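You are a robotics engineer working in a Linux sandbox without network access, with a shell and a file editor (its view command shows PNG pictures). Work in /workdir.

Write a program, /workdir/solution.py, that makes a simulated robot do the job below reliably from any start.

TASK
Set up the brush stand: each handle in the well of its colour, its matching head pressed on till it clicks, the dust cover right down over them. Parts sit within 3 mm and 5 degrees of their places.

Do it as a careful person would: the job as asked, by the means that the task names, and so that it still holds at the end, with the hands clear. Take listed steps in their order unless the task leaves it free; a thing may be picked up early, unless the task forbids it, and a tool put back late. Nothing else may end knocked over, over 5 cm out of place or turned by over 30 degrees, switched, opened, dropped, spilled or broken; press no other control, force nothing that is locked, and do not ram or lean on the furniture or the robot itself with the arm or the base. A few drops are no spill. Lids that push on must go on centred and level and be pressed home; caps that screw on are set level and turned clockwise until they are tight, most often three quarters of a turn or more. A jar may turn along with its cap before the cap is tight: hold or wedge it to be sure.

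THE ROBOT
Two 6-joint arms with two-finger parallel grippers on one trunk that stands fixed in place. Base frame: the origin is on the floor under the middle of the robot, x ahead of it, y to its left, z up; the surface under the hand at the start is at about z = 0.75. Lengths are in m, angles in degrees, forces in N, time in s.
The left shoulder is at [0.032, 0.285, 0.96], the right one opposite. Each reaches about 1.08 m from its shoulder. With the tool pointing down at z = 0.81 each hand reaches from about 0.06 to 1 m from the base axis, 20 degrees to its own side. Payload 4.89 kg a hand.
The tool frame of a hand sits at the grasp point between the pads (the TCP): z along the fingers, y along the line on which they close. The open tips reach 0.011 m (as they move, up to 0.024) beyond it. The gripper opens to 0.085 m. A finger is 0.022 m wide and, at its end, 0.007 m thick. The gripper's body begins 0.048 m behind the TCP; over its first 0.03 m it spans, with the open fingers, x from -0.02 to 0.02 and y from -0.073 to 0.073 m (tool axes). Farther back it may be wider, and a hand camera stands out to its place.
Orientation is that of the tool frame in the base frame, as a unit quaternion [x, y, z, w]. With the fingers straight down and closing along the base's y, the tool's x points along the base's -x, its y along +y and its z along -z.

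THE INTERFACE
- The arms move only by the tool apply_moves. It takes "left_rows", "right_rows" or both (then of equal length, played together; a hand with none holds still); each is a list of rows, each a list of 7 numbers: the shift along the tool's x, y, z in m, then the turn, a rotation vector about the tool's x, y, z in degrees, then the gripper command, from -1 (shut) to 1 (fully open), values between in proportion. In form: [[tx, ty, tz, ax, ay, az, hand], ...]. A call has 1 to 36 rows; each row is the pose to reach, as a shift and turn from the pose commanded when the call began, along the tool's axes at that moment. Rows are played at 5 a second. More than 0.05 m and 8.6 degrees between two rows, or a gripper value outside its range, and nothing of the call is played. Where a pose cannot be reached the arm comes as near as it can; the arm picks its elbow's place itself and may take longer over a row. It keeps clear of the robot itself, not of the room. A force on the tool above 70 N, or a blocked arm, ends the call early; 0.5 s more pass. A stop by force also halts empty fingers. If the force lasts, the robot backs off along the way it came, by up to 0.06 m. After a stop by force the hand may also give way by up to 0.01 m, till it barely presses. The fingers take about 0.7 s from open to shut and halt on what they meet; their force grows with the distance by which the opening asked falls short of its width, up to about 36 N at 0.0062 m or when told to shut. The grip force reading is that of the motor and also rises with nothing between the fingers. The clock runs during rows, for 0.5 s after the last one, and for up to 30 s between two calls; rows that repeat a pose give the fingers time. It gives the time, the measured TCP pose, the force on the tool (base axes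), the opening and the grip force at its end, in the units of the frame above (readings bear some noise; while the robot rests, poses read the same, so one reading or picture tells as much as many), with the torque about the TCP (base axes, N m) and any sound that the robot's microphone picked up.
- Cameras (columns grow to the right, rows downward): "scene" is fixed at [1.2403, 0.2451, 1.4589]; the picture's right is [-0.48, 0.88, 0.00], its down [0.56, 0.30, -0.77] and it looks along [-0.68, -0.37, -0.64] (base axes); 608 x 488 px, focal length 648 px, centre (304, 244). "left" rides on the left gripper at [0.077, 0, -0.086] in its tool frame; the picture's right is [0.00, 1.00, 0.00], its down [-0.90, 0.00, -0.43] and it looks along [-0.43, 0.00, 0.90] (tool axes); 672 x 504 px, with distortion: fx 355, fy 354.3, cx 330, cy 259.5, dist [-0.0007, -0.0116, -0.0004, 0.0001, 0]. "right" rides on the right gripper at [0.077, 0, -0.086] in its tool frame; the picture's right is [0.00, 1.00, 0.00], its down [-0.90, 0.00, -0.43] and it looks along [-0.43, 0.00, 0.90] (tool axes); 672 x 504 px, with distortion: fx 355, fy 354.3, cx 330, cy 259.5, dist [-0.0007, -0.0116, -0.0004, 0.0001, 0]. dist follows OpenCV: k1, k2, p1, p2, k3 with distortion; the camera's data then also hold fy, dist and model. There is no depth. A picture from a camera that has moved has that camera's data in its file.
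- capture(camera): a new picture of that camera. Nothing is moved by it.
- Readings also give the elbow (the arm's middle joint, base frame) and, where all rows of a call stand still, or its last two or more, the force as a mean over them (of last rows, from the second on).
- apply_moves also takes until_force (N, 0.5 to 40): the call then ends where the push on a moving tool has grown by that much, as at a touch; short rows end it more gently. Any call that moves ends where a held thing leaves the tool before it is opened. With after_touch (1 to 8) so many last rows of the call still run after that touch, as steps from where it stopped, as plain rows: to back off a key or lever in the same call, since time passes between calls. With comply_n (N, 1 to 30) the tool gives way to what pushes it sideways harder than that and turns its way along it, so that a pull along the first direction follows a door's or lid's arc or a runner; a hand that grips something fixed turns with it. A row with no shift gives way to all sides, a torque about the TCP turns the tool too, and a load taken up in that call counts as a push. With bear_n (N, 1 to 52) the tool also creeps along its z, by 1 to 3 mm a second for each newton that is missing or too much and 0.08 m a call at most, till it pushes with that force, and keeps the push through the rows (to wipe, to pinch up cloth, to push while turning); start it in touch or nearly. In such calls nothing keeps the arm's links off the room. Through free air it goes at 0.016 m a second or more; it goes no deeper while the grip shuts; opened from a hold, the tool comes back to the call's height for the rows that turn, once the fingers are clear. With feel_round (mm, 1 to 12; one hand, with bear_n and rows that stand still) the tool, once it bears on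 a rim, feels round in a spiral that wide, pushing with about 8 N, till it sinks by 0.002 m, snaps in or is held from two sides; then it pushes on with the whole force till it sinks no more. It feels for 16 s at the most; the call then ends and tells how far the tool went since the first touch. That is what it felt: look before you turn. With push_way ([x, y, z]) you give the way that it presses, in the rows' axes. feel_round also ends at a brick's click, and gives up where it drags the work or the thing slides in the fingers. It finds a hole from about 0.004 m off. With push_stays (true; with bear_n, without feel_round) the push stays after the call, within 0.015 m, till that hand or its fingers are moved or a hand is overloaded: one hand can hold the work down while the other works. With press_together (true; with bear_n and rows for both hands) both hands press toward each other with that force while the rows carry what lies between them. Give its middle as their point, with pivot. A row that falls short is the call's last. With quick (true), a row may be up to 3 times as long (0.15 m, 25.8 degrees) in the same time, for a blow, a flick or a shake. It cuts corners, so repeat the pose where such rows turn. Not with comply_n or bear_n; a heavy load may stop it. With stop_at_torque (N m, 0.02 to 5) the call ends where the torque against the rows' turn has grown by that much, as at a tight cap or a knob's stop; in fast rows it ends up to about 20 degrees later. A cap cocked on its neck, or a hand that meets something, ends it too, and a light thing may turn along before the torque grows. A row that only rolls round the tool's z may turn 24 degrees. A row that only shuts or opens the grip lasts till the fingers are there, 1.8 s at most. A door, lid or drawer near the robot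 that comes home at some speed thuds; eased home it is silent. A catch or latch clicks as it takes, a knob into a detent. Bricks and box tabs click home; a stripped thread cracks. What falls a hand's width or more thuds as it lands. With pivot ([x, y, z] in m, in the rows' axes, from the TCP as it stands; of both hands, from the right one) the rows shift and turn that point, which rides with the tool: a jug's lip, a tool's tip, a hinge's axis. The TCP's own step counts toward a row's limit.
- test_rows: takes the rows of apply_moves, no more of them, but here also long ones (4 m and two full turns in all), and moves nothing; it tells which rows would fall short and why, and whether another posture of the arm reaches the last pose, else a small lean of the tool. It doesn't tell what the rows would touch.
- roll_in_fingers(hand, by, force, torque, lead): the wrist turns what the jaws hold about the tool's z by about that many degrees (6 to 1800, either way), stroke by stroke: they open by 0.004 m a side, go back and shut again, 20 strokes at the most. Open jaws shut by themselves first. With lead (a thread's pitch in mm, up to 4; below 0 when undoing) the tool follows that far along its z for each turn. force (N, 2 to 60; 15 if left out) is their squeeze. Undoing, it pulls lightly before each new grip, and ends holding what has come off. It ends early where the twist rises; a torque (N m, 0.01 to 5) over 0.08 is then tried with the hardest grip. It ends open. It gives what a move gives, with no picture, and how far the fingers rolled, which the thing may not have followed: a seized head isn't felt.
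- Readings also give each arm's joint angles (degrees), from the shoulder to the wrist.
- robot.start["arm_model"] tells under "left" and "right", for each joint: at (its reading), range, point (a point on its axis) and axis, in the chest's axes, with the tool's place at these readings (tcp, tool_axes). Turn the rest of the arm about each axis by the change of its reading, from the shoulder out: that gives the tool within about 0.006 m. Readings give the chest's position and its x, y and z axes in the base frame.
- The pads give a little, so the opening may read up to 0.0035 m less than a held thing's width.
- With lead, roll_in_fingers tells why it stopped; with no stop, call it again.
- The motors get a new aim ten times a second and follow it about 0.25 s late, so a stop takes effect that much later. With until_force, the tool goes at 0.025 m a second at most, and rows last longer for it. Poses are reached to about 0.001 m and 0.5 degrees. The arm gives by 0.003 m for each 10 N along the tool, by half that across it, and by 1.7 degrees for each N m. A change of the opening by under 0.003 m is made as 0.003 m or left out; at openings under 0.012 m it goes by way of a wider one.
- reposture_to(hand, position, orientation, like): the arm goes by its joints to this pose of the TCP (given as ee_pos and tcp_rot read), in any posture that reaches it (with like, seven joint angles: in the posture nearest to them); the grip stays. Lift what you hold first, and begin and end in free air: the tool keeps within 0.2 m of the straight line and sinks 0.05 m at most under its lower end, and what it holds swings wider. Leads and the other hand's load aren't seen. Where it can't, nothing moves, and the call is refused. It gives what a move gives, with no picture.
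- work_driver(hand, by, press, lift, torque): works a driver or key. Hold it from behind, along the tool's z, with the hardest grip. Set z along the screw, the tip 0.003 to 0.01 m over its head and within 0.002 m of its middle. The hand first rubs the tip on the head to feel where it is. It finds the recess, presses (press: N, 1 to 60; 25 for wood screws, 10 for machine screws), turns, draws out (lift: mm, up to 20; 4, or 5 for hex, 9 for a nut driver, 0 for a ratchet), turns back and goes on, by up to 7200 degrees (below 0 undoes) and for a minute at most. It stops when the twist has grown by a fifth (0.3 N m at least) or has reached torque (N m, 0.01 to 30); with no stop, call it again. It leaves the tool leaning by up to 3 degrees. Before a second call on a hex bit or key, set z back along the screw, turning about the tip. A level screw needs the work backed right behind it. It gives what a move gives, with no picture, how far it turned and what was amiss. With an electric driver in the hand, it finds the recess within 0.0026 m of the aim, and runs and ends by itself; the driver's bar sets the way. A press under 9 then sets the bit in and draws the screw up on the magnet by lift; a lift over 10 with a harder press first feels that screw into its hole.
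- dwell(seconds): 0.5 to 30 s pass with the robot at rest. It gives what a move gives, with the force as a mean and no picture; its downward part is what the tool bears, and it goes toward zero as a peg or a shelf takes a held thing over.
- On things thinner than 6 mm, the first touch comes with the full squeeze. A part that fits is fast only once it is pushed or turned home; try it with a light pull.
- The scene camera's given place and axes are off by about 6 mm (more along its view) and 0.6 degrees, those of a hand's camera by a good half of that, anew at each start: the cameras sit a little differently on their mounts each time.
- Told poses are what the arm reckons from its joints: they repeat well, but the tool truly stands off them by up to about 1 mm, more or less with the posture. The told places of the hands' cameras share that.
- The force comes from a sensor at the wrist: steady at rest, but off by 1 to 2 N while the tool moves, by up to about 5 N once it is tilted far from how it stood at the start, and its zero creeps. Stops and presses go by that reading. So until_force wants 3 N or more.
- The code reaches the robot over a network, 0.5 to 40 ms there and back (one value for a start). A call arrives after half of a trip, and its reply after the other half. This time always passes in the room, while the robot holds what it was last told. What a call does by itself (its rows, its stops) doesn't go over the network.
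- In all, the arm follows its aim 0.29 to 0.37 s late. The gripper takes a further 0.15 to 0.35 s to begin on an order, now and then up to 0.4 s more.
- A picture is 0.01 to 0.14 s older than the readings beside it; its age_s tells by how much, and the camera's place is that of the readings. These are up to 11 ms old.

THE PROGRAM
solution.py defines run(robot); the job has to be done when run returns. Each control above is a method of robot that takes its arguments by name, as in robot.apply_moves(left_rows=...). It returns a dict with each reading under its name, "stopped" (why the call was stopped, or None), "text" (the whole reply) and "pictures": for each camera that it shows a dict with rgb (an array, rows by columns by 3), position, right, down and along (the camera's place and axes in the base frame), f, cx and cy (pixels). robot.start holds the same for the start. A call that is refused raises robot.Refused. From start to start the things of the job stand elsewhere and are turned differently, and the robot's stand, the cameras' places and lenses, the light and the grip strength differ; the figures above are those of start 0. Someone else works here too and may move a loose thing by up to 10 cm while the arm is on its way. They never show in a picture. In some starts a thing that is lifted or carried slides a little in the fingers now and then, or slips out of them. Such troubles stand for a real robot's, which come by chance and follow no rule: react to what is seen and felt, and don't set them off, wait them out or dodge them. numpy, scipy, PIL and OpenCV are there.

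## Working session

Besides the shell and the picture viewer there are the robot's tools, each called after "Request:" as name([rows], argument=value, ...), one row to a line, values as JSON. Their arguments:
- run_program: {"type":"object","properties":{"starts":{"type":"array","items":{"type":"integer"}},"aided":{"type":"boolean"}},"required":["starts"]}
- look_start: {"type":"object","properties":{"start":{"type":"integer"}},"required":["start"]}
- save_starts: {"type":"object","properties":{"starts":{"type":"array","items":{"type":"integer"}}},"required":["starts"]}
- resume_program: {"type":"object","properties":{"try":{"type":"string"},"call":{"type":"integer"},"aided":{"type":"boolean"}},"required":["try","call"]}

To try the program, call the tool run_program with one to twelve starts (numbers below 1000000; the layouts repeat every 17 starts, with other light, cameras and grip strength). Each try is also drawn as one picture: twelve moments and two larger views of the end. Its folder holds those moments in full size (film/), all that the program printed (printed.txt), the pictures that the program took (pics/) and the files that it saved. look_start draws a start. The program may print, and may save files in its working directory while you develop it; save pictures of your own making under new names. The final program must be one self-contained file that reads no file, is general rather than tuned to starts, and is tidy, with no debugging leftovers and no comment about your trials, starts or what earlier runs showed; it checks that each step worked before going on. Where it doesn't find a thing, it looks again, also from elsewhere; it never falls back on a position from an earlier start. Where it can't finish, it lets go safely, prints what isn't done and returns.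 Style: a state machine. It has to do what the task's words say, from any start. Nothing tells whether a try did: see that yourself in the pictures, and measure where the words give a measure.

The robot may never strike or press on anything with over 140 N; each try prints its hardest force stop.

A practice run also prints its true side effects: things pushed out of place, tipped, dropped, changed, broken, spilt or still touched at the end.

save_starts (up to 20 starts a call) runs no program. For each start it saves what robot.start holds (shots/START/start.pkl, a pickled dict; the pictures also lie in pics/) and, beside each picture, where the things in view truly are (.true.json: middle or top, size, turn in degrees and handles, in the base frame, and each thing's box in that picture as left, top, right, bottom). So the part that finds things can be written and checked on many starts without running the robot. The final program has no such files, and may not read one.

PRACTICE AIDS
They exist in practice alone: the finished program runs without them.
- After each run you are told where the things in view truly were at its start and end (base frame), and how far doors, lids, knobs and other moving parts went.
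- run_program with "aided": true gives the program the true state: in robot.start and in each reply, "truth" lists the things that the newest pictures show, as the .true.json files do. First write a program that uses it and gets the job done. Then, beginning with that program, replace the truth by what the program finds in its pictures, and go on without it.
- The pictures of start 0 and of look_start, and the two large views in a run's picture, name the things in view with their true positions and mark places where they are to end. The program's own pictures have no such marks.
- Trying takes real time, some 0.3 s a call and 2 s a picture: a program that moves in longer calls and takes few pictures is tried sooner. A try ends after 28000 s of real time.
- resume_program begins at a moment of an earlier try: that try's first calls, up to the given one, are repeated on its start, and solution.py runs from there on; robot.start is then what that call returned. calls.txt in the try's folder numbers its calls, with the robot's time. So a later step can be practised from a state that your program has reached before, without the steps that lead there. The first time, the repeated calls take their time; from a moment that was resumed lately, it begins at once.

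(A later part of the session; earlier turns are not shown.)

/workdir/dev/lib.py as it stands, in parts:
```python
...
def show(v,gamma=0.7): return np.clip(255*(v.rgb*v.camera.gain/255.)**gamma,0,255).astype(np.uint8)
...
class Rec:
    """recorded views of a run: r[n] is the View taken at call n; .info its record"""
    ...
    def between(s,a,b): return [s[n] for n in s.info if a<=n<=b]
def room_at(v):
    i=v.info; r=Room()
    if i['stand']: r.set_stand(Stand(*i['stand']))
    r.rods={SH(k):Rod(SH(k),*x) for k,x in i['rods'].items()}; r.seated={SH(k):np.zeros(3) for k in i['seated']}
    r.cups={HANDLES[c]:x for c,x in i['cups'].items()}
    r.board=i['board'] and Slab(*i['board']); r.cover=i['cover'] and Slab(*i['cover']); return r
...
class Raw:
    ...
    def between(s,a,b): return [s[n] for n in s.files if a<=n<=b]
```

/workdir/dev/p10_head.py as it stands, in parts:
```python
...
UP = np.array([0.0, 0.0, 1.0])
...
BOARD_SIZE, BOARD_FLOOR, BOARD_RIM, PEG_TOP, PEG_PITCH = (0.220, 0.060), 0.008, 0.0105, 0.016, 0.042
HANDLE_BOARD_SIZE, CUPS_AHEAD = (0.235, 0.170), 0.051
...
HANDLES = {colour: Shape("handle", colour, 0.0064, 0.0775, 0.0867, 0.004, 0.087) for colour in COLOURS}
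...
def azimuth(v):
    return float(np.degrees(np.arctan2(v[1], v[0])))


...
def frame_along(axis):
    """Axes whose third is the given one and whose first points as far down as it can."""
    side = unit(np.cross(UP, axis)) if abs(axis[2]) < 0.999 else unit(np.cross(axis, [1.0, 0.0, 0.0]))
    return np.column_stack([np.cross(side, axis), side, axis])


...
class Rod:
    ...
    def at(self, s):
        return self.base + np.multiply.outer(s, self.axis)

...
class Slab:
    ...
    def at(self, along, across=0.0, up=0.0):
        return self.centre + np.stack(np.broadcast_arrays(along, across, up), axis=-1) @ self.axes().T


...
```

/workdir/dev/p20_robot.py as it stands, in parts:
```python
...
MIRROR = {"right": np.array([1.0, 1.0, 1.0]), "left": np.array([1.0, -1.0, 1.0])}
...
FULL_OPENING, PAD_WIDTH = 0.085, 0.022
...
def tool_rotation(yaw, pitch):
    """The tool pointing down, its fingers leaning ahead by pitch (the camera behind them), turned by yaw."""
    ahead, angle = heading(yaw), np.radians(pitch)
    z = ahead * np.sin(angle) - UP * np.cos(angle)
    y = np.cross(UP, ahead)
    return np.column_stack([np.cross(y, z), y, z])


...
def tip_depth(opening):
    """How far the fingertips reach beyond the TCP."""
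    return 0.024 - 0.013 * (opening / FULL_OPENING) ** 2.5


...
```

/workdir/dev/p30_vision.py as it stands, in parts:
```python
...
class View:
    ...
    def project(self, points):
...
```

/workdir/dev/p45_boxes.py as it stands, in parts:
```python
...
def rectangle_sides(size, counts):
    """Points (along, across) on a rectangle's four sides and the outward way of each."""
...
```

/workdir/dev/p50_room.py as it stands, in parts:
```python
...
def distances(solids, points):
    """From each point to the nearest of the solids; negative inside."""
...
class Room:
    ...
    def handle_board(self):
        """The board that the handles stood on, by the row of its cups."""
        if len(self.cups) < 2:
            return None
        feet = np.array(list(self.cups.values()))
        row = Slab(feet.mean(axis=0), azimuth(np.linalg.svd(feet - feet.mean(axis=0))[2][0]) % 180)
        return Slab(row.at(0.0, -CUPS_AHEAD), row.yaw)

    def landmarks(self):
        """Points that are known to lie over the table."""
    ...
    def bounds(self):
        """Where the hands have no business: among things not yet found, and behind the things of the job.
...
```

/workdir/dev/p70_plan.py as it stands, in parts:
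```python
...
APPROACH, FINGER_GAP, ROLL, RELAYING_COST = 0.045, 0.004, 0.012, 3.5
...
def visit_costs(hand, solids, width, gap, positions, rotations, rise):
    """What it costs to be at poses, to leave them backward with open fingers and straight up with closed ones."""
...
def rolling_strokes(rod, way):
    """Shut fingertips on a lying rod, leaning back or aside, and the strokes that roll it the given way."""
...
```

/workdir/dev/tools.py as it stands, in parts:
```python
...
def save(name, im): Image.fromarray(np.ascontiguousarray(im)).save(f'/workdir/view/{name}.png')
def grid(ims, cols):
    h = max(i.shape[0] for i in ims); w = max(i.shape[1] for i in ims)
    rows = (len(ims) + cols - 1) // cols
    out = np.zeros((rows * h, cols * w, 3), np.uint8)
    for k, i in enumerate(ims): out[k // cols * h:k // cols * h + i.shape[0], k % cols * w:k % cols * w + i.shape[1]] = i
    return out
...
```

View /workdir/view/a.png

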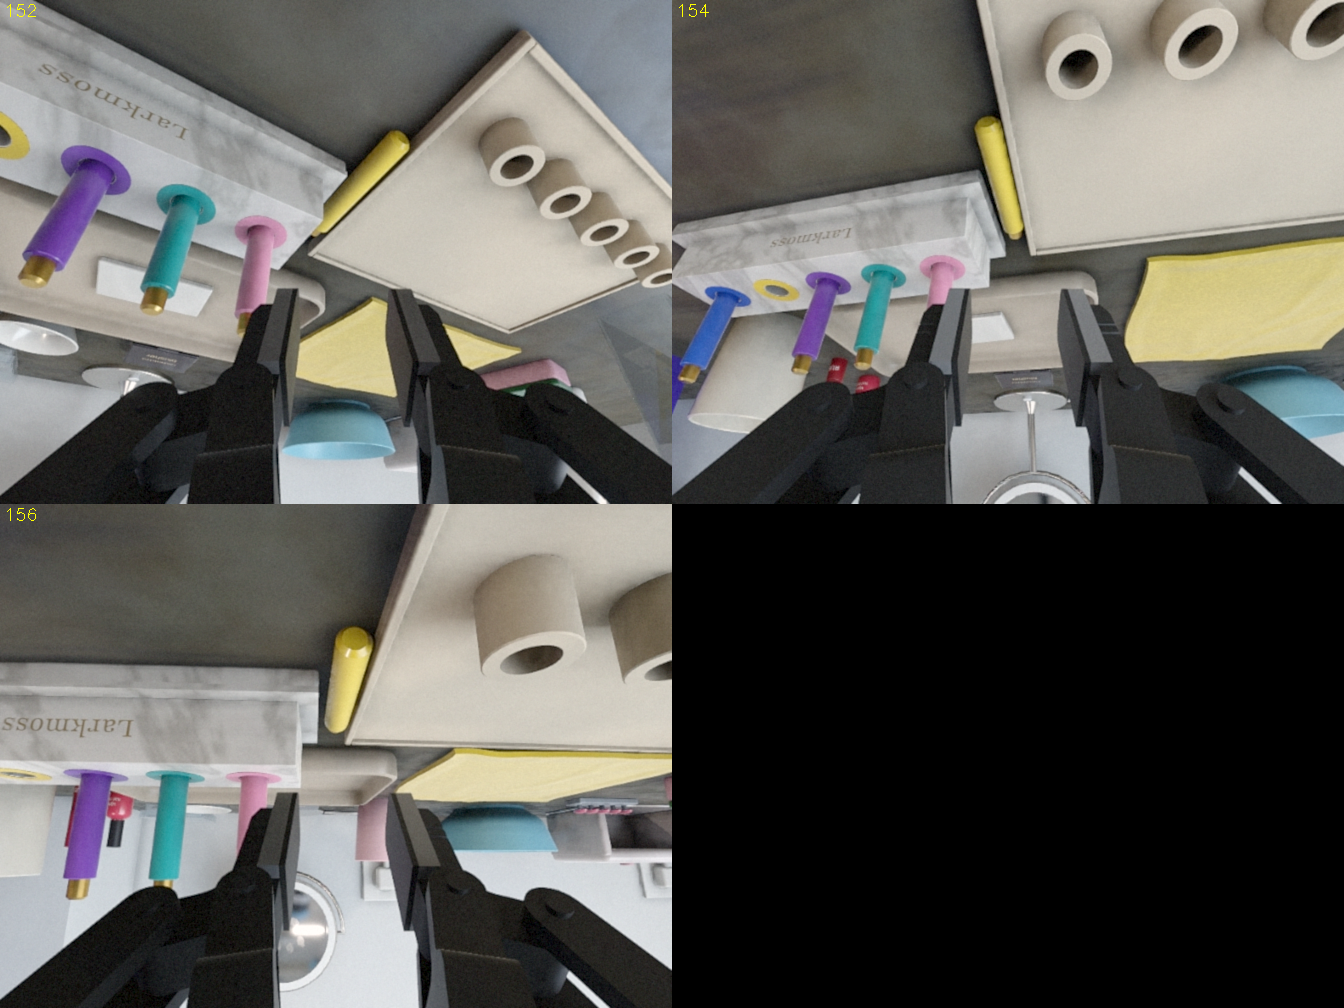

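```bash
cd /workdir/dev; cat resume_cfg.py build.py ed.py; cat dev_tail.py; sed -n 145,153p ../runs/034_start5021/calls.txt | cut -c1-150
```

```text
"""resume_cfg.py RUN 'extra dict' : dev build for resuming a final-build run, with its calibration preloaded"""
from lib import *
import subprocess
r=Raw(sys.argv[1]); d=dict(most=0,**eval(sys.argv[2]))
d['cams']={h:[x.tolist() for x in (*c.mount(),c.gain)] for h,c in r.cams.items()}; d['stand0']=(r.stand.centre.tolist(),float(r.stand.yaw),r.stand.colours)
subprocess.run(['python3','build.py','inject',repr(d)])
import glob, re, sys
src=''.join(open(f).read() for f in sorted(glob.glob('/workdir/dev/p[0-9][0-9]_*.py')))
if 'final' not in sys.argv:
    job=src[src.index('# ------------------------------------------------------------ states'):src.index('def run(robot)')]
    states=[n for n,a in re.findall(r'^    def (\w+)\((self)\):',job,re.M)]
    inject=eval(sys.argv[2]) if 'inject' in sys.argv else None
    src+=f'\n\n_STATES = {states}\n_INJECT = {inject}\n'+open('/workdir/dev/dev_tail.py').read()
compile(src,'solution.py','exec')
open('/workdir/solution.py','w').write(src); print(len(src.splitlines()),'lines')
def sub(f,a,b):
    f='/workdir/dev/'+f; s=open(f).read(); assert s.count(a)==1,(f,a[:60],s.count(a)); open(f,'w').write(s.replace(a,b))
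def between(f,a,b,new):
    f='/workdir/dev/'+f; s=open(f).read(); i=s.index(a); j=s.index(b,i+1) if b else len(s); open(f,'w').write(s[:i]+new+s[j:])


# ================= development only =================
import pickle, time, traceback
np.set_printoptions(suppress=True, linewidth=200, precision=1)
_LOG = []
_REC = dict(views=[], calls=[])
def _log(*a):
    _LOG.append(" ".join(str(x) for x in a))
def _mm(v): return np.round(np.asarray(v, float) * 1000, 1)
_NAMES = dict(pink='powder', teal='blusher', purple='contour', yellow='blending', blue='shader')

class _Spy:
    def __init__(self, robot):
        self.r, self.start, self.Refused = robot, robot.start, robot.Refused
        self.n, self.t, self.job, self.truth, self.state, self.pics = 0, 0, None, {}, '', 0
        self.start = dict(self.start); self.start['pictures'] = dict(self.start.get('pictures') or {})
        for cam in ('left', 'right', 'scene'):
            if cam not in self.start['pictures']: self.start['pictures'].update(robot.capture(camera=cam)['pictures'])
        robot = self
        self.track(robot.start.get("truth"))
        self.shifts, self.drops, self.rng = 0, 0, np.random.default_rng(int(robot.start['pictures']['scene']['rgb'].sum()))
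    def track(self, truth):
        if not truth: return
        job = self.job
        arm = job and job.arm
        held = arm and arm.load and arm.load.rod.shape
        handles = [t for t in truth if t['name'] == 'brush handle']
        keyed = {t['name']: {'tilt': 0, 'yaw': 0, **t} for t in truth if t['name'] != 'brush handle' and 'centre' in t}
        old = {k: v for k, v in self.truth.items() if k.startswith('handle#')}
        if handles and not old and len(handles) == 5:
            for c, t in zip(('purple', 'pink', 'yellow', 'blue', 'teal'), sorted(handles, key=lambda t: t['centre'][1])): keyed['handle#' + c] = t
        elif handles and old:
            ks = list(old)
            ref = [arm.load.rod.carried(arm.position, arm.rotation).at(.0435) if held and held.kind == 'handle' and k == 'handle#' + held.colour else np.array(old[k]['centre']) for k in ks]
            d = np.array([[np.linalg.norm(r - t['centre']) ** .5 for t in handles] for r in ref])
            for i, j in zip(*linear_sum_assignment(d)): keyed[ks[i]] = handles[j]
        for k, t in keyed.items():
            o = self.truth.get(k)
            if held and k == _key(held):
                rod = arm.load.rod.carried(arm.position, arm.rotation)
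                c = rod.at(held.length / 2) if held != KNOB else rod.at(KNOB_HEIGHT - .085)
                e = arm.rotation.T @ (t['centre'] - c); w = t['centre'] - c
                cur = (e, t['tilt'] - angle_between(rod.axis, UP) + (wrap(t['yaw'] - azimuth(arm.rotation @ arm.load.side), 180) if held == KNOB else 0))
                last = getattr(self, 'inhand', None)
                if last is None or last[0] is not arm.load or np.linalg.norm(last[1][0] - e) > .0016 or abs(last[1][1] - cur[1]) > 1.6:
                    yaw = f" yaw {wrap(t['yaw'] - azimuth(arm.rotation @ arm.load.side), 180):.1f}" if held == KNOB else ''
                    _log(f"    [{self.n}] TRUE in hand: tool {_mm(e)} world {_mm(w)} tilt {t['tilt']} (thought {angle_between(rod.axis, UP):.0f}){yaw}")
                    self.inhand = (arm.load, cur)
                self.truth[k] = t
            elif o is None: self.truth[k] = t
            elif np.linalg.norm(np.subtract(o['centre'], t['centre'])) > .0019 or abs(o['tilt'] - t['tilt']) > 2:
                _log(f"    [{self.n}] TRUE MOVED {k}: by {_mm(np.subtract(t['centre'], o['centre']))} to {t['centre']} yaw {o['yaw']}->{t['yaw']} tilt {o['tilt']}->{t['tilt']}" + (f" tcp {arm.position.round(3).tolist()}" if arm else ''))
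                self.truth[k] = t
    def apply_moves(self, **kw):
        self.n += 1
        if self.n > (_INJECT or {}).get("limit", 1600) or time.time() - _T0[0] > 5000: raise RuntimeError("dev limit")
        hand = 'left' if 'left_rows' in kw else 'right'
        arm = next(a for a in self.job.arms if a.hand == hand); rows = kw[hand + '_rows']
        if _INJECT and arm.load and self.state == 'carry' and len(rows) > 6 and self.drops < _INJECT['most'] and self.rng.random() < _INJECT.get(arm.load.rod.shape.kind, 0) and arm.load.rod.shape not in _DROPPED:
            _DROPPED.append(arm.load.rod.shape)
            k = int(self.rng.integers(1, len(rows) - 2)); self.drops += 1; g = 2 * (arm.width + .012) / FULL_OPENING - 1
            o = self.r.apply_moves(**{hand + '_rows': [r[:6] + [g if j >= k else -1] for j, r in enumerate(rows[:k + 3])]})
            _log(f"    [{self.n}] NOTE injected drop at row {k}/{len(rows)} tcp {o[hand + '_ee_pos']} {[l for l in o['text'].splitlines() if 'heard' in l]}")
            o = dict(self.r.apply_moves(**{hand + '_rows': [[0] * 6 + [-1]] * 4}), stopped='injected: the held thing left the tool'); self.n += 1
        else:
            o = self.r.apply_moves(**kw)
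        self.t = o['time_s']
        arm.take_readings({**o, 'text': ''})
        heard = [l for l in o['text'].split('\n') if 'heard' in l]
        _REC['calls'].append(dict(n=self.n, kw=kw, o={k: v for k, v in o.items() if k != 'pictures'}))
        if heard or (o['stopped'] and 'was asked' not in o['stopped']): _log(f"    [{self.n}] {(o['stopped'] or '')[:70]} {heard}")
        if 'leant' in o['text']: _log(f"    [{self.n}] !! LEANT")
        if 'until_force' in kw and self.state in ('put_in', 'lay_down') and arm.load:
            rod = arm.load.rod.carried(arm.position, arm.rotation); seat = self.job.room.seat(rod.shape)
            _log(f"    [{self.n}] touch {kw['until_force']}: {'stop' if o['stopped'] else 'free'} off seat {_mm(rod.base - seat.base)} F {np.array(o[hand + '_force'])} w {arm.width * 1000:.1f}")
        self.track(o.get('truth'))
        return o
    def capture(self, **kw):
        self.n += 1
        o = self.r.capture(**kw)
        self.track(o.get('truth'))
        return o

def _key(shape):
    return 'dust cover' if shape == KNOB else 'handle#' + shape.colour if shape.kind == 'handle' else _NAMES[shape.colour] + ' brush head'

def _wrap_state(name):
    f = getattr(Job, name)
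    def g(self, *a):
        spy = self.robot; spy.state = name; t0 = time.process_time()
        if name not in ('choose', 'let_go'): _log(f"[{spy.n}] t={spy.t:.0f} {name} {self.part or ''} {self.arm.hand[0]}")
        if _INJECT and name == 'carry' and self.part != KNOB and spy.shifts < 2 and spy.rng.random() < _INJECT.get('stand', 0):
            room, old = self.room, self.room.stand; room.stand = None; seated, room.seated = room.seated, {}; others = room.things(self.part); room.stand, room.seated = old, seated
            for _ in range(50):
                new = Stand(old.centre + heading(spy.rng.uniform(0, 360)) * spy.rng.uniform(.02, .09), old.yaw + spy.rng.uniform(-15, 15), old.colours)
                if new.centre[0] < old.centre[0] + .02 and distances(others, new.at(*rectangle_sides(FLANGE_SIZE, (8, 3))[0].T, -.035)).min() > .02 and new.wells()[:, 0].min() > room.landmarks()[:, 0].min() + .01:
                    room.stand = new; spy.shifts += 1; _log(f"    NOTE stand memory shifted by {_mm(new.centre - old.centre)} {new.yaw - old.yaw:.0f}"); break
        if name == 'calibrate' and _INJECT and _INJECT.get('cams'):
            for arm in self.arms:
                place, axes, arm.camera.gain = map(np.array, _INJECT['cams'][arm.hand]); arm.camera.gain = arm.camera.gain.astype(np.float32)
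                arm.camera.told_place, arm.camera.told_axes, arm.calibrated = place, axes, True
            c, y, cols = _INJECT['stand0']; self.room.set_stand(Stand(np.array(c), y, cols))
            self.room.cups = {HANDLES[c]: np.array([*p, .758]) for c, p in zip(COLOURS, _INJECT.get('cups', []))}
        try:
            return f(self, *a)
        except Exception as e:
            _log(f"    [{spy.n}] !! {type(e).__name__}: {e}"); raise
        finally:
            if time.process_time() - t0 > 8: _log(f"    cpu {time.process_time() - t0:.0f}")
            if name == 'calibrate' and _INJECT and _INJECT.get('seated'):
                for k in _INJECT['seated']: self.room.set_seated((HANDLES if k[0] == 'handle' else HEADS)[k[1]])
                self.inspected_for = None
            if name == 'calibrate':
                for arm in self.arms: _log('    cam', arm.hand, _mm(arm.camera.correction[:3]), np.degrees(arm.camera.correction[3:]).round(2).tolist())
    setattr(Job, name, g)
for _n in _STATES: _wrap_state(_n)

_check_hold = Job.check_hold
_SWUNG = []
def _fake_check_hold(self, view, **kw):
    if _INJECT and self.part.kind == 'head' and self.part not in _SWUNG and self.robot.rng.random() < _INJECT.get('swing', 0):
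        _SWUNG.append(self.part); raise Trouble('pretended swing')
    return _check_hold(self, view, **kw)
Job.check_hold = _fake_check_hold

_pick_up = Room.pick_up
def _look_pick_up(self, shape):
    _pick_up(self, shape)
    if _SPY[0].truth: _SPY[0].job.arm.view()
Room.pick_up = _look_pick_up

_view = Arm.view
def _rec_view(self):
    v = _view(self); spy = self.robot; job = spy.job
    _REC['views'].append(dict(n=spy.n, hand=self.hand, position=v.position, rotation=v.rotation, opening=v.opening, focal=v.focal, centre=v.centre, dist=v.dist,
        state=spy.state, part=job.part and (job.part.kind, job.part.colour), truth=dict(spy.truth),
        load=self.load and (self.load.rod.base, self.load.rod.axis, self.load.side, self.load.width),
        stand=job.room.stand and (job.room.stand.centre, job.room.stand.yaw, job.room.stand.colours),
        rods={(s.kind, s.colour): (r.base, r.axis) for s, r in job.room.rods.items()}, seated=[(s.kind, s.colour) for s in job.room.seated],
        cups={s.colour: c for s, c in job.room.cups.items()},
        board=job.room.board and (job.room.board.centre, job.room.board.yaw), cover=job.room.cover and (job.room.cover.centre, job.room.cover.yaw)))
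    return v
Arm.view = _rec_view

_notice = Job.notice
def _log_notice(self, views, shape):
    ok = _notice(self, views, shape); rod = self.room.place_of(shape); t = self.robot.truth.get(_key(shape))
    if shape == self.part or self.robot.state in ('survey', 'overview'):
        if rod is not None and (ok or shape == self.part):
            c = rod.at(shape.length / 2) if shape != KNOB else rod.at(KNOB_HEIGHT - .085)
            err = f"err {_mm(c - t['centre'])} tilt {angle_between(rod.axis, UP):.0f}/{t['tilt']}" if t else f"at {c.round(3).tolist()} tilt {angle_between(rod.axis, UP):.0f}"
            if shape == self.part or not t or np.linalg.norm(c - t['centre']) > .003:
                _log(f"    {'saw' if ok else 'NOT seen'} {shape} {err}" + (f" az {azimuth(rod.axis):.0f}" if not rod.upright else '') + (f" yaw {self.room.cover.yaw:.1f}/{t and t['yaw']}" if shape == KNOB else ''))
    return ok
Job.notice = _log_notice

_set_stand = Room.set_stand
def _log_set_stand(self, stand):
    old = self.stand; _set_stand(self, stand); t = _SPY[0].truth.get('brush stand')
    d = old and np.linalg.norm(stand.wells() - old.wells(), axis=1).max()
    if not old or d > .0008 or _SPY[0].state == 'calibrate':
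        _log(f"    stand {'change ' + str(_mm(stand.centre - old.centre)) + f' {wrap(stand.yaw - old.yaw):.2f}' if old else stand.colours}" + (f" err {_mm(stand.centre - t['centre'] - .021 * UP)} {wrap(stand.yaw - t['yaw'], 180):.1f}" if t else ''))
Room.set_stand = _log_set_stand
_SPY = []
_DROPPED = []
def _each_run(self):
    spy, room, state = self.robot, self.room, self.overview
    def abandon(shape, why):
        _log(f"[{spy.n}] ABANDON {shape}: {why}")
        for s in {shape, HEADS[shape.colour]}:
            if s in PARTS: PARTS.remove(s); STAGES[s.kind].remove(s)
        t = spy.truth.get(_key(shape))
        if t and t['centre'][2] < .7: room.rods.pop(shape, None)
        self.hints = []; room.leeway = 0.0
    PARTS[:] = [*HANDLES.values(), *HEADS.values(), KNOB]; STAGES.update(handle=list(HANDLES.values()), head=list(HEADS.values()))
    for _ in range(520):
        try: state = state()
        except (Trouble, self.robot.Refused):
            self.setbacks[self.part] += 1; state = self.recover
        if state is None or self.stage() == 'cover' and not self.arm.load and not _INJECT.get('cover') and not room.cover_home and self.inspected_for == 'cover': return
        for s in list(PARTS):
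            t = spy.truth.get(_key(s))
            if s in PARTS and s != KNOB and t and t['centre'][2] < .7 and state in (self.recover, self.survey) and not self.arm.load: abandon(s, 'floor'); self.room.seated.pop(s, None)
        if self.setbacks[self.part] > 8:
            if self.arm.load and self.arm.holds(): return
            if self.part == KNOB or self.part is None: return
            lost = self.missing() or [self.part]
            if KNOB in lost: return
            self.setbacks[self.part] = 0
            for s in lost: abandon(s, 'setbacks')
            state = self.recover
if _INJECT and _INJECT.get('each'): Job.run = _each_run
_T0 = [time.time()]

def run(robot):
    spy = _Spy(robot); _SPY[:] = [spy]; _LOG.clear(); _DROPPED.clear(); _SWUNG.clear(); _REC['views'].clear(); _REC['calls'].clear(); t0 = _T0[0] = time.time()
    job = Job(spy); spy.job = job
    import builtins, io
    globals()['print'] = lambda *a: builtins.print(*a) if not str(a[0]).startswith('Setback') else None
    try:
        job.run()
    except Exception:
        _log(traceback.format_exc()); print("CRASH", traceback.format_exc()[-600:])
    finally:
        _log(f"end calls {spy.n} pics {len(_REC['views'])} t={spy.t:.0f} real {time.time() - t0:.0f} cpu {time.process_time():.0f}")
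        _REC['cameras'] = {a.hand: vars(a.camera) for a in job.arms}
        open('log.txt', 'w').write("\n".join(_LOG) + "\n")
        pickle.dump(_REC, open('rec.pkl', 'wb'))
145 274.9 s apply_moves
146 280.4 s apply_moves
147 281.7 s apply_moves
148 283.8 s apply_moves
149 285.8 s apply_moves
150 290.1 s apply_moves
151 294.9 s apply_moves
152 294.9 s capture
153 297.4 s apply_moves
```

```bash
cd /workdir/dev; cat > e1.py <<'E'
from ed import *
between('p70_plan.py','def plan_rolling(',None,'''def dragging_strokes(rod, stroke):
    """Shut fingertips on a lying rod, leaning along it, and the stroke that drags it lengthwise."""
    for part, sign, lean in itertools.product((0.5, 0.15, 0.85), (1, -1), (0, -15, 15, -30, 30)):
        rotation = tool_rotation(azimuth(sign * stroke), lean)
        contact = rod.at(part * rod.shape.body_end) + rod.shape.radius * UP
        position = contact - rotation @ [PAD_WIDTH / 2 * np.sign(lean), 0.0, tip_depth(0)]
        yield abs(lean) / 50 + abs(part - 0.5), position, rotation, stroke


def plan_rolling(hand, room, rod):
    """How to roll a lying rod into the open, or first to drag it out of a groove: cost, tool pose and stroke."""
    def space(shift):
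        return distances(things, line + shift + 0.004 * UP).min() - rod.shape.radius

    things, line = room.things(rod.shape), rod.at(np.linspace(0, rod.shape.length, 5))
    side, edge = frame_along(rod.axis)[:, 1], room.landmarks()[:, 0].min()
    plans = [(-300 * min(space(ROLL * way), 0.015), rolling_strokes(rod, way))
             for way in (side, -side) if space(ROLL * way) > 0.003]
    for drag in np.outer((0.04, 0.07, 0.1, -0.04, -0.07, -0.1), np.cross(side, UP)):
        passes = min(space(drag / 2), space(drag)) > -0.002 and (line + drag)[:, 0].min() > edge - 0.015
        if passes and max(space(drag + ROLL * side), space(drag - ROLL * side)) > 0.006:
            plans.append((20 * np.linalg.norm(drag) + 20 * drag[0], dragging_strokes(rod, drag)))
    solids, best = room.solids(rod.shape) + room.bounds(), (np.inf, None, None, None)
    for cost, options in plans:
        costs, starts, rotations, strokes = map(np.array, zip(*options))
        costs += sum(visit_costs(hand, solids, 0.0, 0.0, starts + part * strokes, rotations, 0.03) for part in (0, 1))
        best = min(best, *zip(cost + costs, starts, rotations, strokes), key=lambda option: option[0])
    return best
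''')
E
python3 e1.py; cat > t_5021.py <<'E'
from lib import *
r=Rec('034_start5021'); v=r[162]; room=room_at(v); rod=room.rods[HANDLES['yellow']]
for h in MIRROR:
    t=time.time(); c,p,R,s=plan_rolling(h,room,rod); print(h,c,p,None if R is None else R[:,2],s,time.time()-t)
    if R is not None:
        print([ (p+R@[x,0,tip_depth(0)]).round(4).tolist() for x in (-.011,.011)], rod.base.round(4))
print(room.landmarks()[:,0].min(), [c.round(4).tolist()[:2] for c in room.cups.values()])
E
python3 t_5021.py
```

```text
right 0.7701562575100236 [0.85 0.14 0.79] [ 0.5   0.01 -0.87] [-0.07 -0.    0.  ] 0.0521543025970459
[[0.8574, 0.1399, 0.7633], [0.8765, 0.1402, 0.7743]] [0.82 0.14 0.76]
left 0.3501825686944521 [0.83 0.14 0.79] [ 0.  0. -1.] [-0.07 -0.    0.  ] 0.07003569602966309
[[0.8413, 0.1397, 0.7632], [0.8193, 0.1393, 0.7632]] [0.82 0.14 0.76]
0.7500406904540364 [[0.7886, 0.3066], [0.7891, 0.2646], [0.79, 0.1804], [0.7891, 0.3482], [0.7897, 0.2225]]
```

```bash
cd /workdir/dev; python3 resume_cfg.py 034_start5021 "dict(limit=70,cups=[(.7886,.3066),(.7891,.2646),(.79,.1804),(.7891,.3482),(.7897,.2225)],seated=[('handle',c) for c in ('blue','purple','teal','pink')])"
```

```text
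2504 lines
```

Request:
resume_program(try="034_start5021", call=150, aided=true)

```text
start 5021: the program ran to its end; ended at 437 s after 73 calls; force stops 0; side effects: none; picture: runs/035_start5021/film.png
truly, at the start (base frame, m): brush stand middle [0.89, 0.022, 0.771], turned -88.0 degrees; brush handle middle [0.79, 0.222, 0.801], turned 91.0 degrees; brush handle middle [0.789, 0.348, 0.801], turned 91.0 degrees; brush handle middle [0.791, 0.18, 0.801], turned 91.0 degrees; brush handle middle [0.79, 0.264, 0.801], turned 91.0 degrees; brush handle middle [0.789, 0.306, 0.801], turned 91.0 degrees; dust cover middle [0.88, 0.265, 0.843], turned 91.0 degrees; powder brush head middle [0.796, -0.188, 0.788], turned 91.0 degrees; blusher brush head middle [0.798, -0.314, 0.785], turned 91.0 degrees; contour brush head middle [0.796, -0.23, 0.782], turned 91.0 degrees; blending brush head middle [0.749, -0.147, 0.757], turned -173.0 degrees; shader brush head middle [0.779, -0.267, 0.765], turned -87.0 degrees; handle board middle [0.84, 0.264, 0.765], turned -89.0 degrees; brush head board middle [0.796, -0.23, 0.758], turned -89.0 degrees
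truly, at the end (base frame, m): brush stand middle [0.89, 0.022, 0.771], turned -88.0 degrees; brush handle middle [0.887, 0.098, 0.805], turned 115.0 degrees; brush handle middle [0.888, 0.06, 0.805], turned 91.0 degrees; brush handle middle [0.891, 0.022, 0.805], turned 81.0 degrees; brush handle middle [0.845, 0.139, 0.757], turned 92.0 degrees; brush handle middle [0.893, -0.054, 0.805], turned 51.0 degrees; dust cover middle [0.835, 0.544, 0.835], turned 90.0 degrees; powder brush head middle [0.796, -0.188, 0.788], turned 91.0 degrees; blusher brush head middle [0.798, -0.314, 0.785], turned 91.0 degrees; contour brush head middle [0.796, -0.23, 0.782], turned 91.0 degrees; blending brush head middle [0.749, -0.147, 0.757], turned -173.0 degrees; shader brush head middle [0.779, -0.267, 0.765], turned -87.0 degrees; handle board middle [0.84, 0.264, 0.765], turned -89.0 degrees; swatch tile middle [1.045, 0.07, 0.757], turned -86.0 degrees; vanity tray middle [1.045, 0.07, 0.761], turned -90.0 degrees; brush pot middle [1.015, -0.125, 0.798], turned -90.0 degrees
truly, parts that move: top desk drawer slides from 0 (shut) to 343 (open) mm: 0 at the start, 0 to 0 on the way, 0 at the end; pencil drawer slides from 0 (shut) to 190 (open) mm: 68 at the start, 68 to 68 on the way, 68 at the end
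CRASH e 1438, in travel
    self.follow(*best[1])
    ~~~~~~~~~~~^^^^^^^^^^
  File "solution.py", line 1336, in follow
    stopped = self.play(positions[rows], rotations[rows])
  File "solution.py", line 1313, in play
    reply = self.robot.apply_moves(**{f"{self.hand}_rows": rows.tolist()}, **options)
  File "solution.py", line 2352, in apply_moves
    if self.n > (_INJECT or {}).get("limit", 1600) or time.time() - _T0[0] > 5000: raise RuntimeError("dev limit")
                                                                                   ^^^^^^^^^^^^^^^^^^^^^^^^^^^^^^^
RuntimeError: dev limit
```

```bash
cd /workdir/dev; cut -c1-200 ../runs/035_start5021/log.txt | head -50; python3 - <<'E'
from lib import *
r=Rec('035_start5021')
for n,c in r.calls.items():
    o=c['o']; h='left' if 'left_rows' in c['kw'] else 'right'
    if n>25: print(n,h,len(c['kw'][h+'_rows']),c['kw'].get('until_force'),np.round(o[h+'_ee_pos'],4).tolist(),o[h+'_force'],o[h+'_gripper_width'],(o['stopped'] or '')[:40])
E
```

```text
[0] t=0 overview  r
    stand ('blue', 'yellow', 'purple', 'teal', 'pink') err [-11.2   9.    7.3] -0.1
    saw dust cover err [-11.3   8.5   2.6] tilt 0/0 yaw 90.4/90.0
[8] t=303 calibrate  r
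    stand change [10.  -8.9 -7.1] 0.10 err [-1.2  0.1  0.3] -0.0
    cam right [0. 0. 0.] [0.0, 0.0, 0.0]
    cam left [0. 0. 0.] [0.0, 0.0, 0.0]
[13] t=314 survey  l
    saw yellow handle err [-25.8  79.6 -47.1] tilt 88/0 az 2
[26] t=336 inspect  r
[33] t=352 locate yellow handle l
    saw yellow handle err [-24.7  79.8 -48.1] tilt 90/0 az 1
[39] t=361 take yellow handle l
[39] t=361 roll_out yellow handle l
    [43] TRUE MOVED handle#teal: by [-8.  0.  0.] to [0.855, 0.139, 0.757] yaw 91.0->91.0 tilt 90->90 tcp [0.766, 0.139, 0.784]
[46] t=385 locate yellow handle l
    saw yellow handle err [-33.5  79.8 -47.9] tilt 89/0 az 1
[52] t=393 take yellow handle l
[52] t=393 roll_out yellow handle l
    [56] TRUE MOVED handle#teal: by [-10.   0.   0.] to [0.845, 0.139, 0.757] yaw 91.0->92.0 tilt 90->90 tcp [0.783, 0.138, 0.784]
[59] t=416 locate yellow handle l
    saw yellow handle err [-43.1  79.9 -47.9] tilt 89/0 az 2
[65] t=425 take yellow handle l
[65] t=425 roll_out yellow handle l
    [65] !! Trouble: the left hand has no way to take the yellow handle
[65] t=425 recover yellow handle l
[65] t=425 survey yellow handle l
[66] t=430 locate yellow handle r
    [71] !! RuntimeError: dev limit
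Traceback (most recent call last):
  File "solution.py", line 2497, in run
    job.run()
    ~~~~~~~^^
  File "solution.py", line 1816, in run
    state = state()
  File "solution.py", line 2401, in g
    return f(self, *a)
  File "solution.py", line 2039, in locate
    self.views = arm.look(target, wishes, shape)
                 ~~~~~~~~^^^^^^^^^^^^^^^^^^^^^^^
  File "solution.py", line 1469, in look
    self.travel(position, rotation, opening)
    ~~~~~~~~~~~^^^^^^^^^^^^^^^^^^^^^^^^^^^^^
  File "solution.py", line 1438, in travel
    self.follow(*best[1])
    ~~~~~~~~~~~^^^^^^^^^^
  File "solution.py", line 1336, in follow
    stopped = self.play(positions[rows], rotations[rows])
  File "solution.py", line 1313, in play
    reply = self.robot.apply_moves(**{f"{self.hand}_rows": rows.tolist()}, **options)
27 right 11 None [0.8446, -0.02, 0.9002] [-2.9, 0.5, 2.3] 0.0296 
29 right 8 None [0.8321, 0.0089, 0.9453] [-2.2, 0.0, 1.4] 0.0296 
31 right 8 None [0.8294, 0.0399, 0.9006] [-4.1, -0.7, 0.8] 0.0296 
33 right 18 None [0.501, -0.4603, 1.0794] [-0.7, -0.1, 0.2] 0.0296 
34 left 16 None [0.8494, 0.1262, 0.8872] [0.2, -0.6, -0.5] 0.0304 
36 left 11 None [0.8517, 0.1575, 0.8871] [-0.8, -0.6, -0.2] 0.0304 
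38 left 9 None [0.8717, 0.1689, 0.8496] [-2.3, -0.5, 1.3] 0.0304 
40 left 16 None [0.8318, 0.1399, 0.8077] [0.0, -0.6, 0.3] 0.0 
41 left 28 4.0 [0.8317, 0.1391, 0.7863] [-0.7, -0.4, 0.9] 0.0 stopped in row 24 (left hand): the force
42 left 3 None [0.8318, 0.1391, 0.7862] [-0.2, 0.0, 2.8] 0.0 
43 left 34 None [0.7655, 0.1389, 0.7844] [0.0, -0.6, 0.4] 0.0 
44 left 4 None [0.7612, 0.1383, 0.7854] [0.0, -0.8, -0.1] 0.0 
45 left 7 None [0.7614, 0.1382, 0.7893] [-0.6, -0.4, 0.3] 0.0 
46 left 4 None [0.7612, 0.1381, 0.8192] [0.0, -0.5, -0.4] 0.0 
47 left 8 None [0.843, 0.1193, 0.8855] [-0.3, -0.8, -0.9] 0.03 
49 left 11 None [0.8368, 0.1491, 0.8856] [-0.5, -0.8, 0.0] 0.03 
51 left 9 None [0.8531, 0.1665, 0.848] [-1.9, -0.4, 0.7] 0.03 
53 left 12 None [0.85, 0.1397, 0.8075] [-0.2, -0.4, 0.1] 0.0 
54 left 28 4.0 [0.8497, 0.1397, 0.7865] [-0.4, -0.1, 1.6] 0.0 stopped in row 26 (left hand): the force
55 left 3 None [0.8498, 0.1396, 0.7864] [-1.0, -0.2, 4.4] 0.0 
56 left 34 None [0.7831, 0.1379, 0.7844] [0.0, -0.5, 0.4] 0.0 
57 left 4 None [0.7799, 0.1381, 0.7854] [-0.2, -0.6, 0.3] 0.0 
58 left 7 None [0.7799, 0.1381, 0.7892] [-0.2, -0.4, -0.1] 0.0 
59 left 4 None [0.7797, 0.138, 0.8195] [0.2, -0.4, -0.1] 0.0 
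60 left 8 None [0.8306, 0.1275, 0.8485] [0.3, -0.5, -1.2] 0.03 
62 left 10 None [0.8611, 0.1392, 0.8891] [-0.5, -0.6, 0.2] 0.03 
64 left 12 None [0.8559, 0.1476, 0.8277] [-2.3, -0.6, 1.2] 0.03 
66 left 16 None [0.4996, 0.46, 1.0793] [0.1, -0.8, -0.2] 0.03 
67 right 19 None [0.8216, 0.0958, 0.8759] [-1.1, 0.8, 1.1] 0.0296 
69 right 9 None [0.8303, 0.1386, 0.8483] [-2.3, 0.0, 1.0] 0.0296 
```

```bash
cd /workdir/dev; cat > t_rim.py <<'E'
from lib import *
r=Rec('034_start5021'); ims=[]
for n in (152,156):
    v=r[n]; room=room_at(v); hb=room.handle_board(); im=show(v); k=2
    im=cv2.resize(im,None,fx=k,fy=k,interpolation=cv2.INTER_CUBIC)
    for size,up,col in [(HANDLE_BOARD_SIZE,BOARD_RIM-BOARD_FLOOR,(255,0,0)),(HANDLE_BOARD_SIZE,-BOARD_FLOOR,(0,255,0)),(np.subtract(HANDLE_BOARD_SIZE,.008),BOARD_RIM-BOARD_FLOOR,(0,0,255))]:
        for p in v.project(hb.at(*rectangle_sides(size,(24,16))[0].T,up)).reshape(-1,2): cv2.circle(im,(int(p[0]*k+.5),int(p[1]*k+.5)),1,col,-1)
    ims.append(im[:700,560:1260])
save('a',grid(ims,2))
E
python3 t_rim.py; grep -n "BOARD_FLOOR\|BOARD_RIM\|handle_board" p*.py | cut -c1-170
```

```text
p10_head.py:24:BOARD_SIZE, BOARD_FLOOR, BOARD_RIM, PEG_TOP, PEG_PITCH = (0.220, 0.060), 0.008, 0.0105, 0.016, 0.042
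p40_rods.py:264:        gaps = rod.base[2] - height_over_support(rod, 0.0) - table_z - np.array([0.0, BOARD_FLOOR])
p45_boxes.py:28:    plan = Plan(views[0].at_height(views[0].centre - [0, 50], table_z + BOARD_RIM)[0], 0.25)
p50_room.py:157:    def handle_board(self):
p50_room.py:169:                           (self.handle_board(), HANDLE_BOARD_SIZE)]:
p50_room.py:186:            (length, width), floor = BOARD_SIZE, BOARD_FLOOR - BOARD_RIM
p50_room.py:187:            solids.append(block(self.board, BOARD_SIZE, -BOARD_RIM, floor))
p50_room.py:192:            solids += [capsule(peg, peg + (PEG_TOP - BOARD_FLOOR - 0.003) * UP, 0.004) for peg in pegs]
p50_room.py:193:        if handle_board := self.handle_board():
p50_room.py:194:            solids.append(block(handle_board, HANDLE_BOARD_SIZE, -BOARD_FLOOR, 0.0))
p80_job.py:101:            cover = find_cover(views, room.table_z + BOARD_FLOOR + COVER_HEIGHT + KNOB_HEIGHT, room.cover)
p80_job.py:111:        if shape.kind == "handle" and rod.upright and abs(rod.base[2] - room.table_z - BOARD_FLOOR) < 0.003:
```

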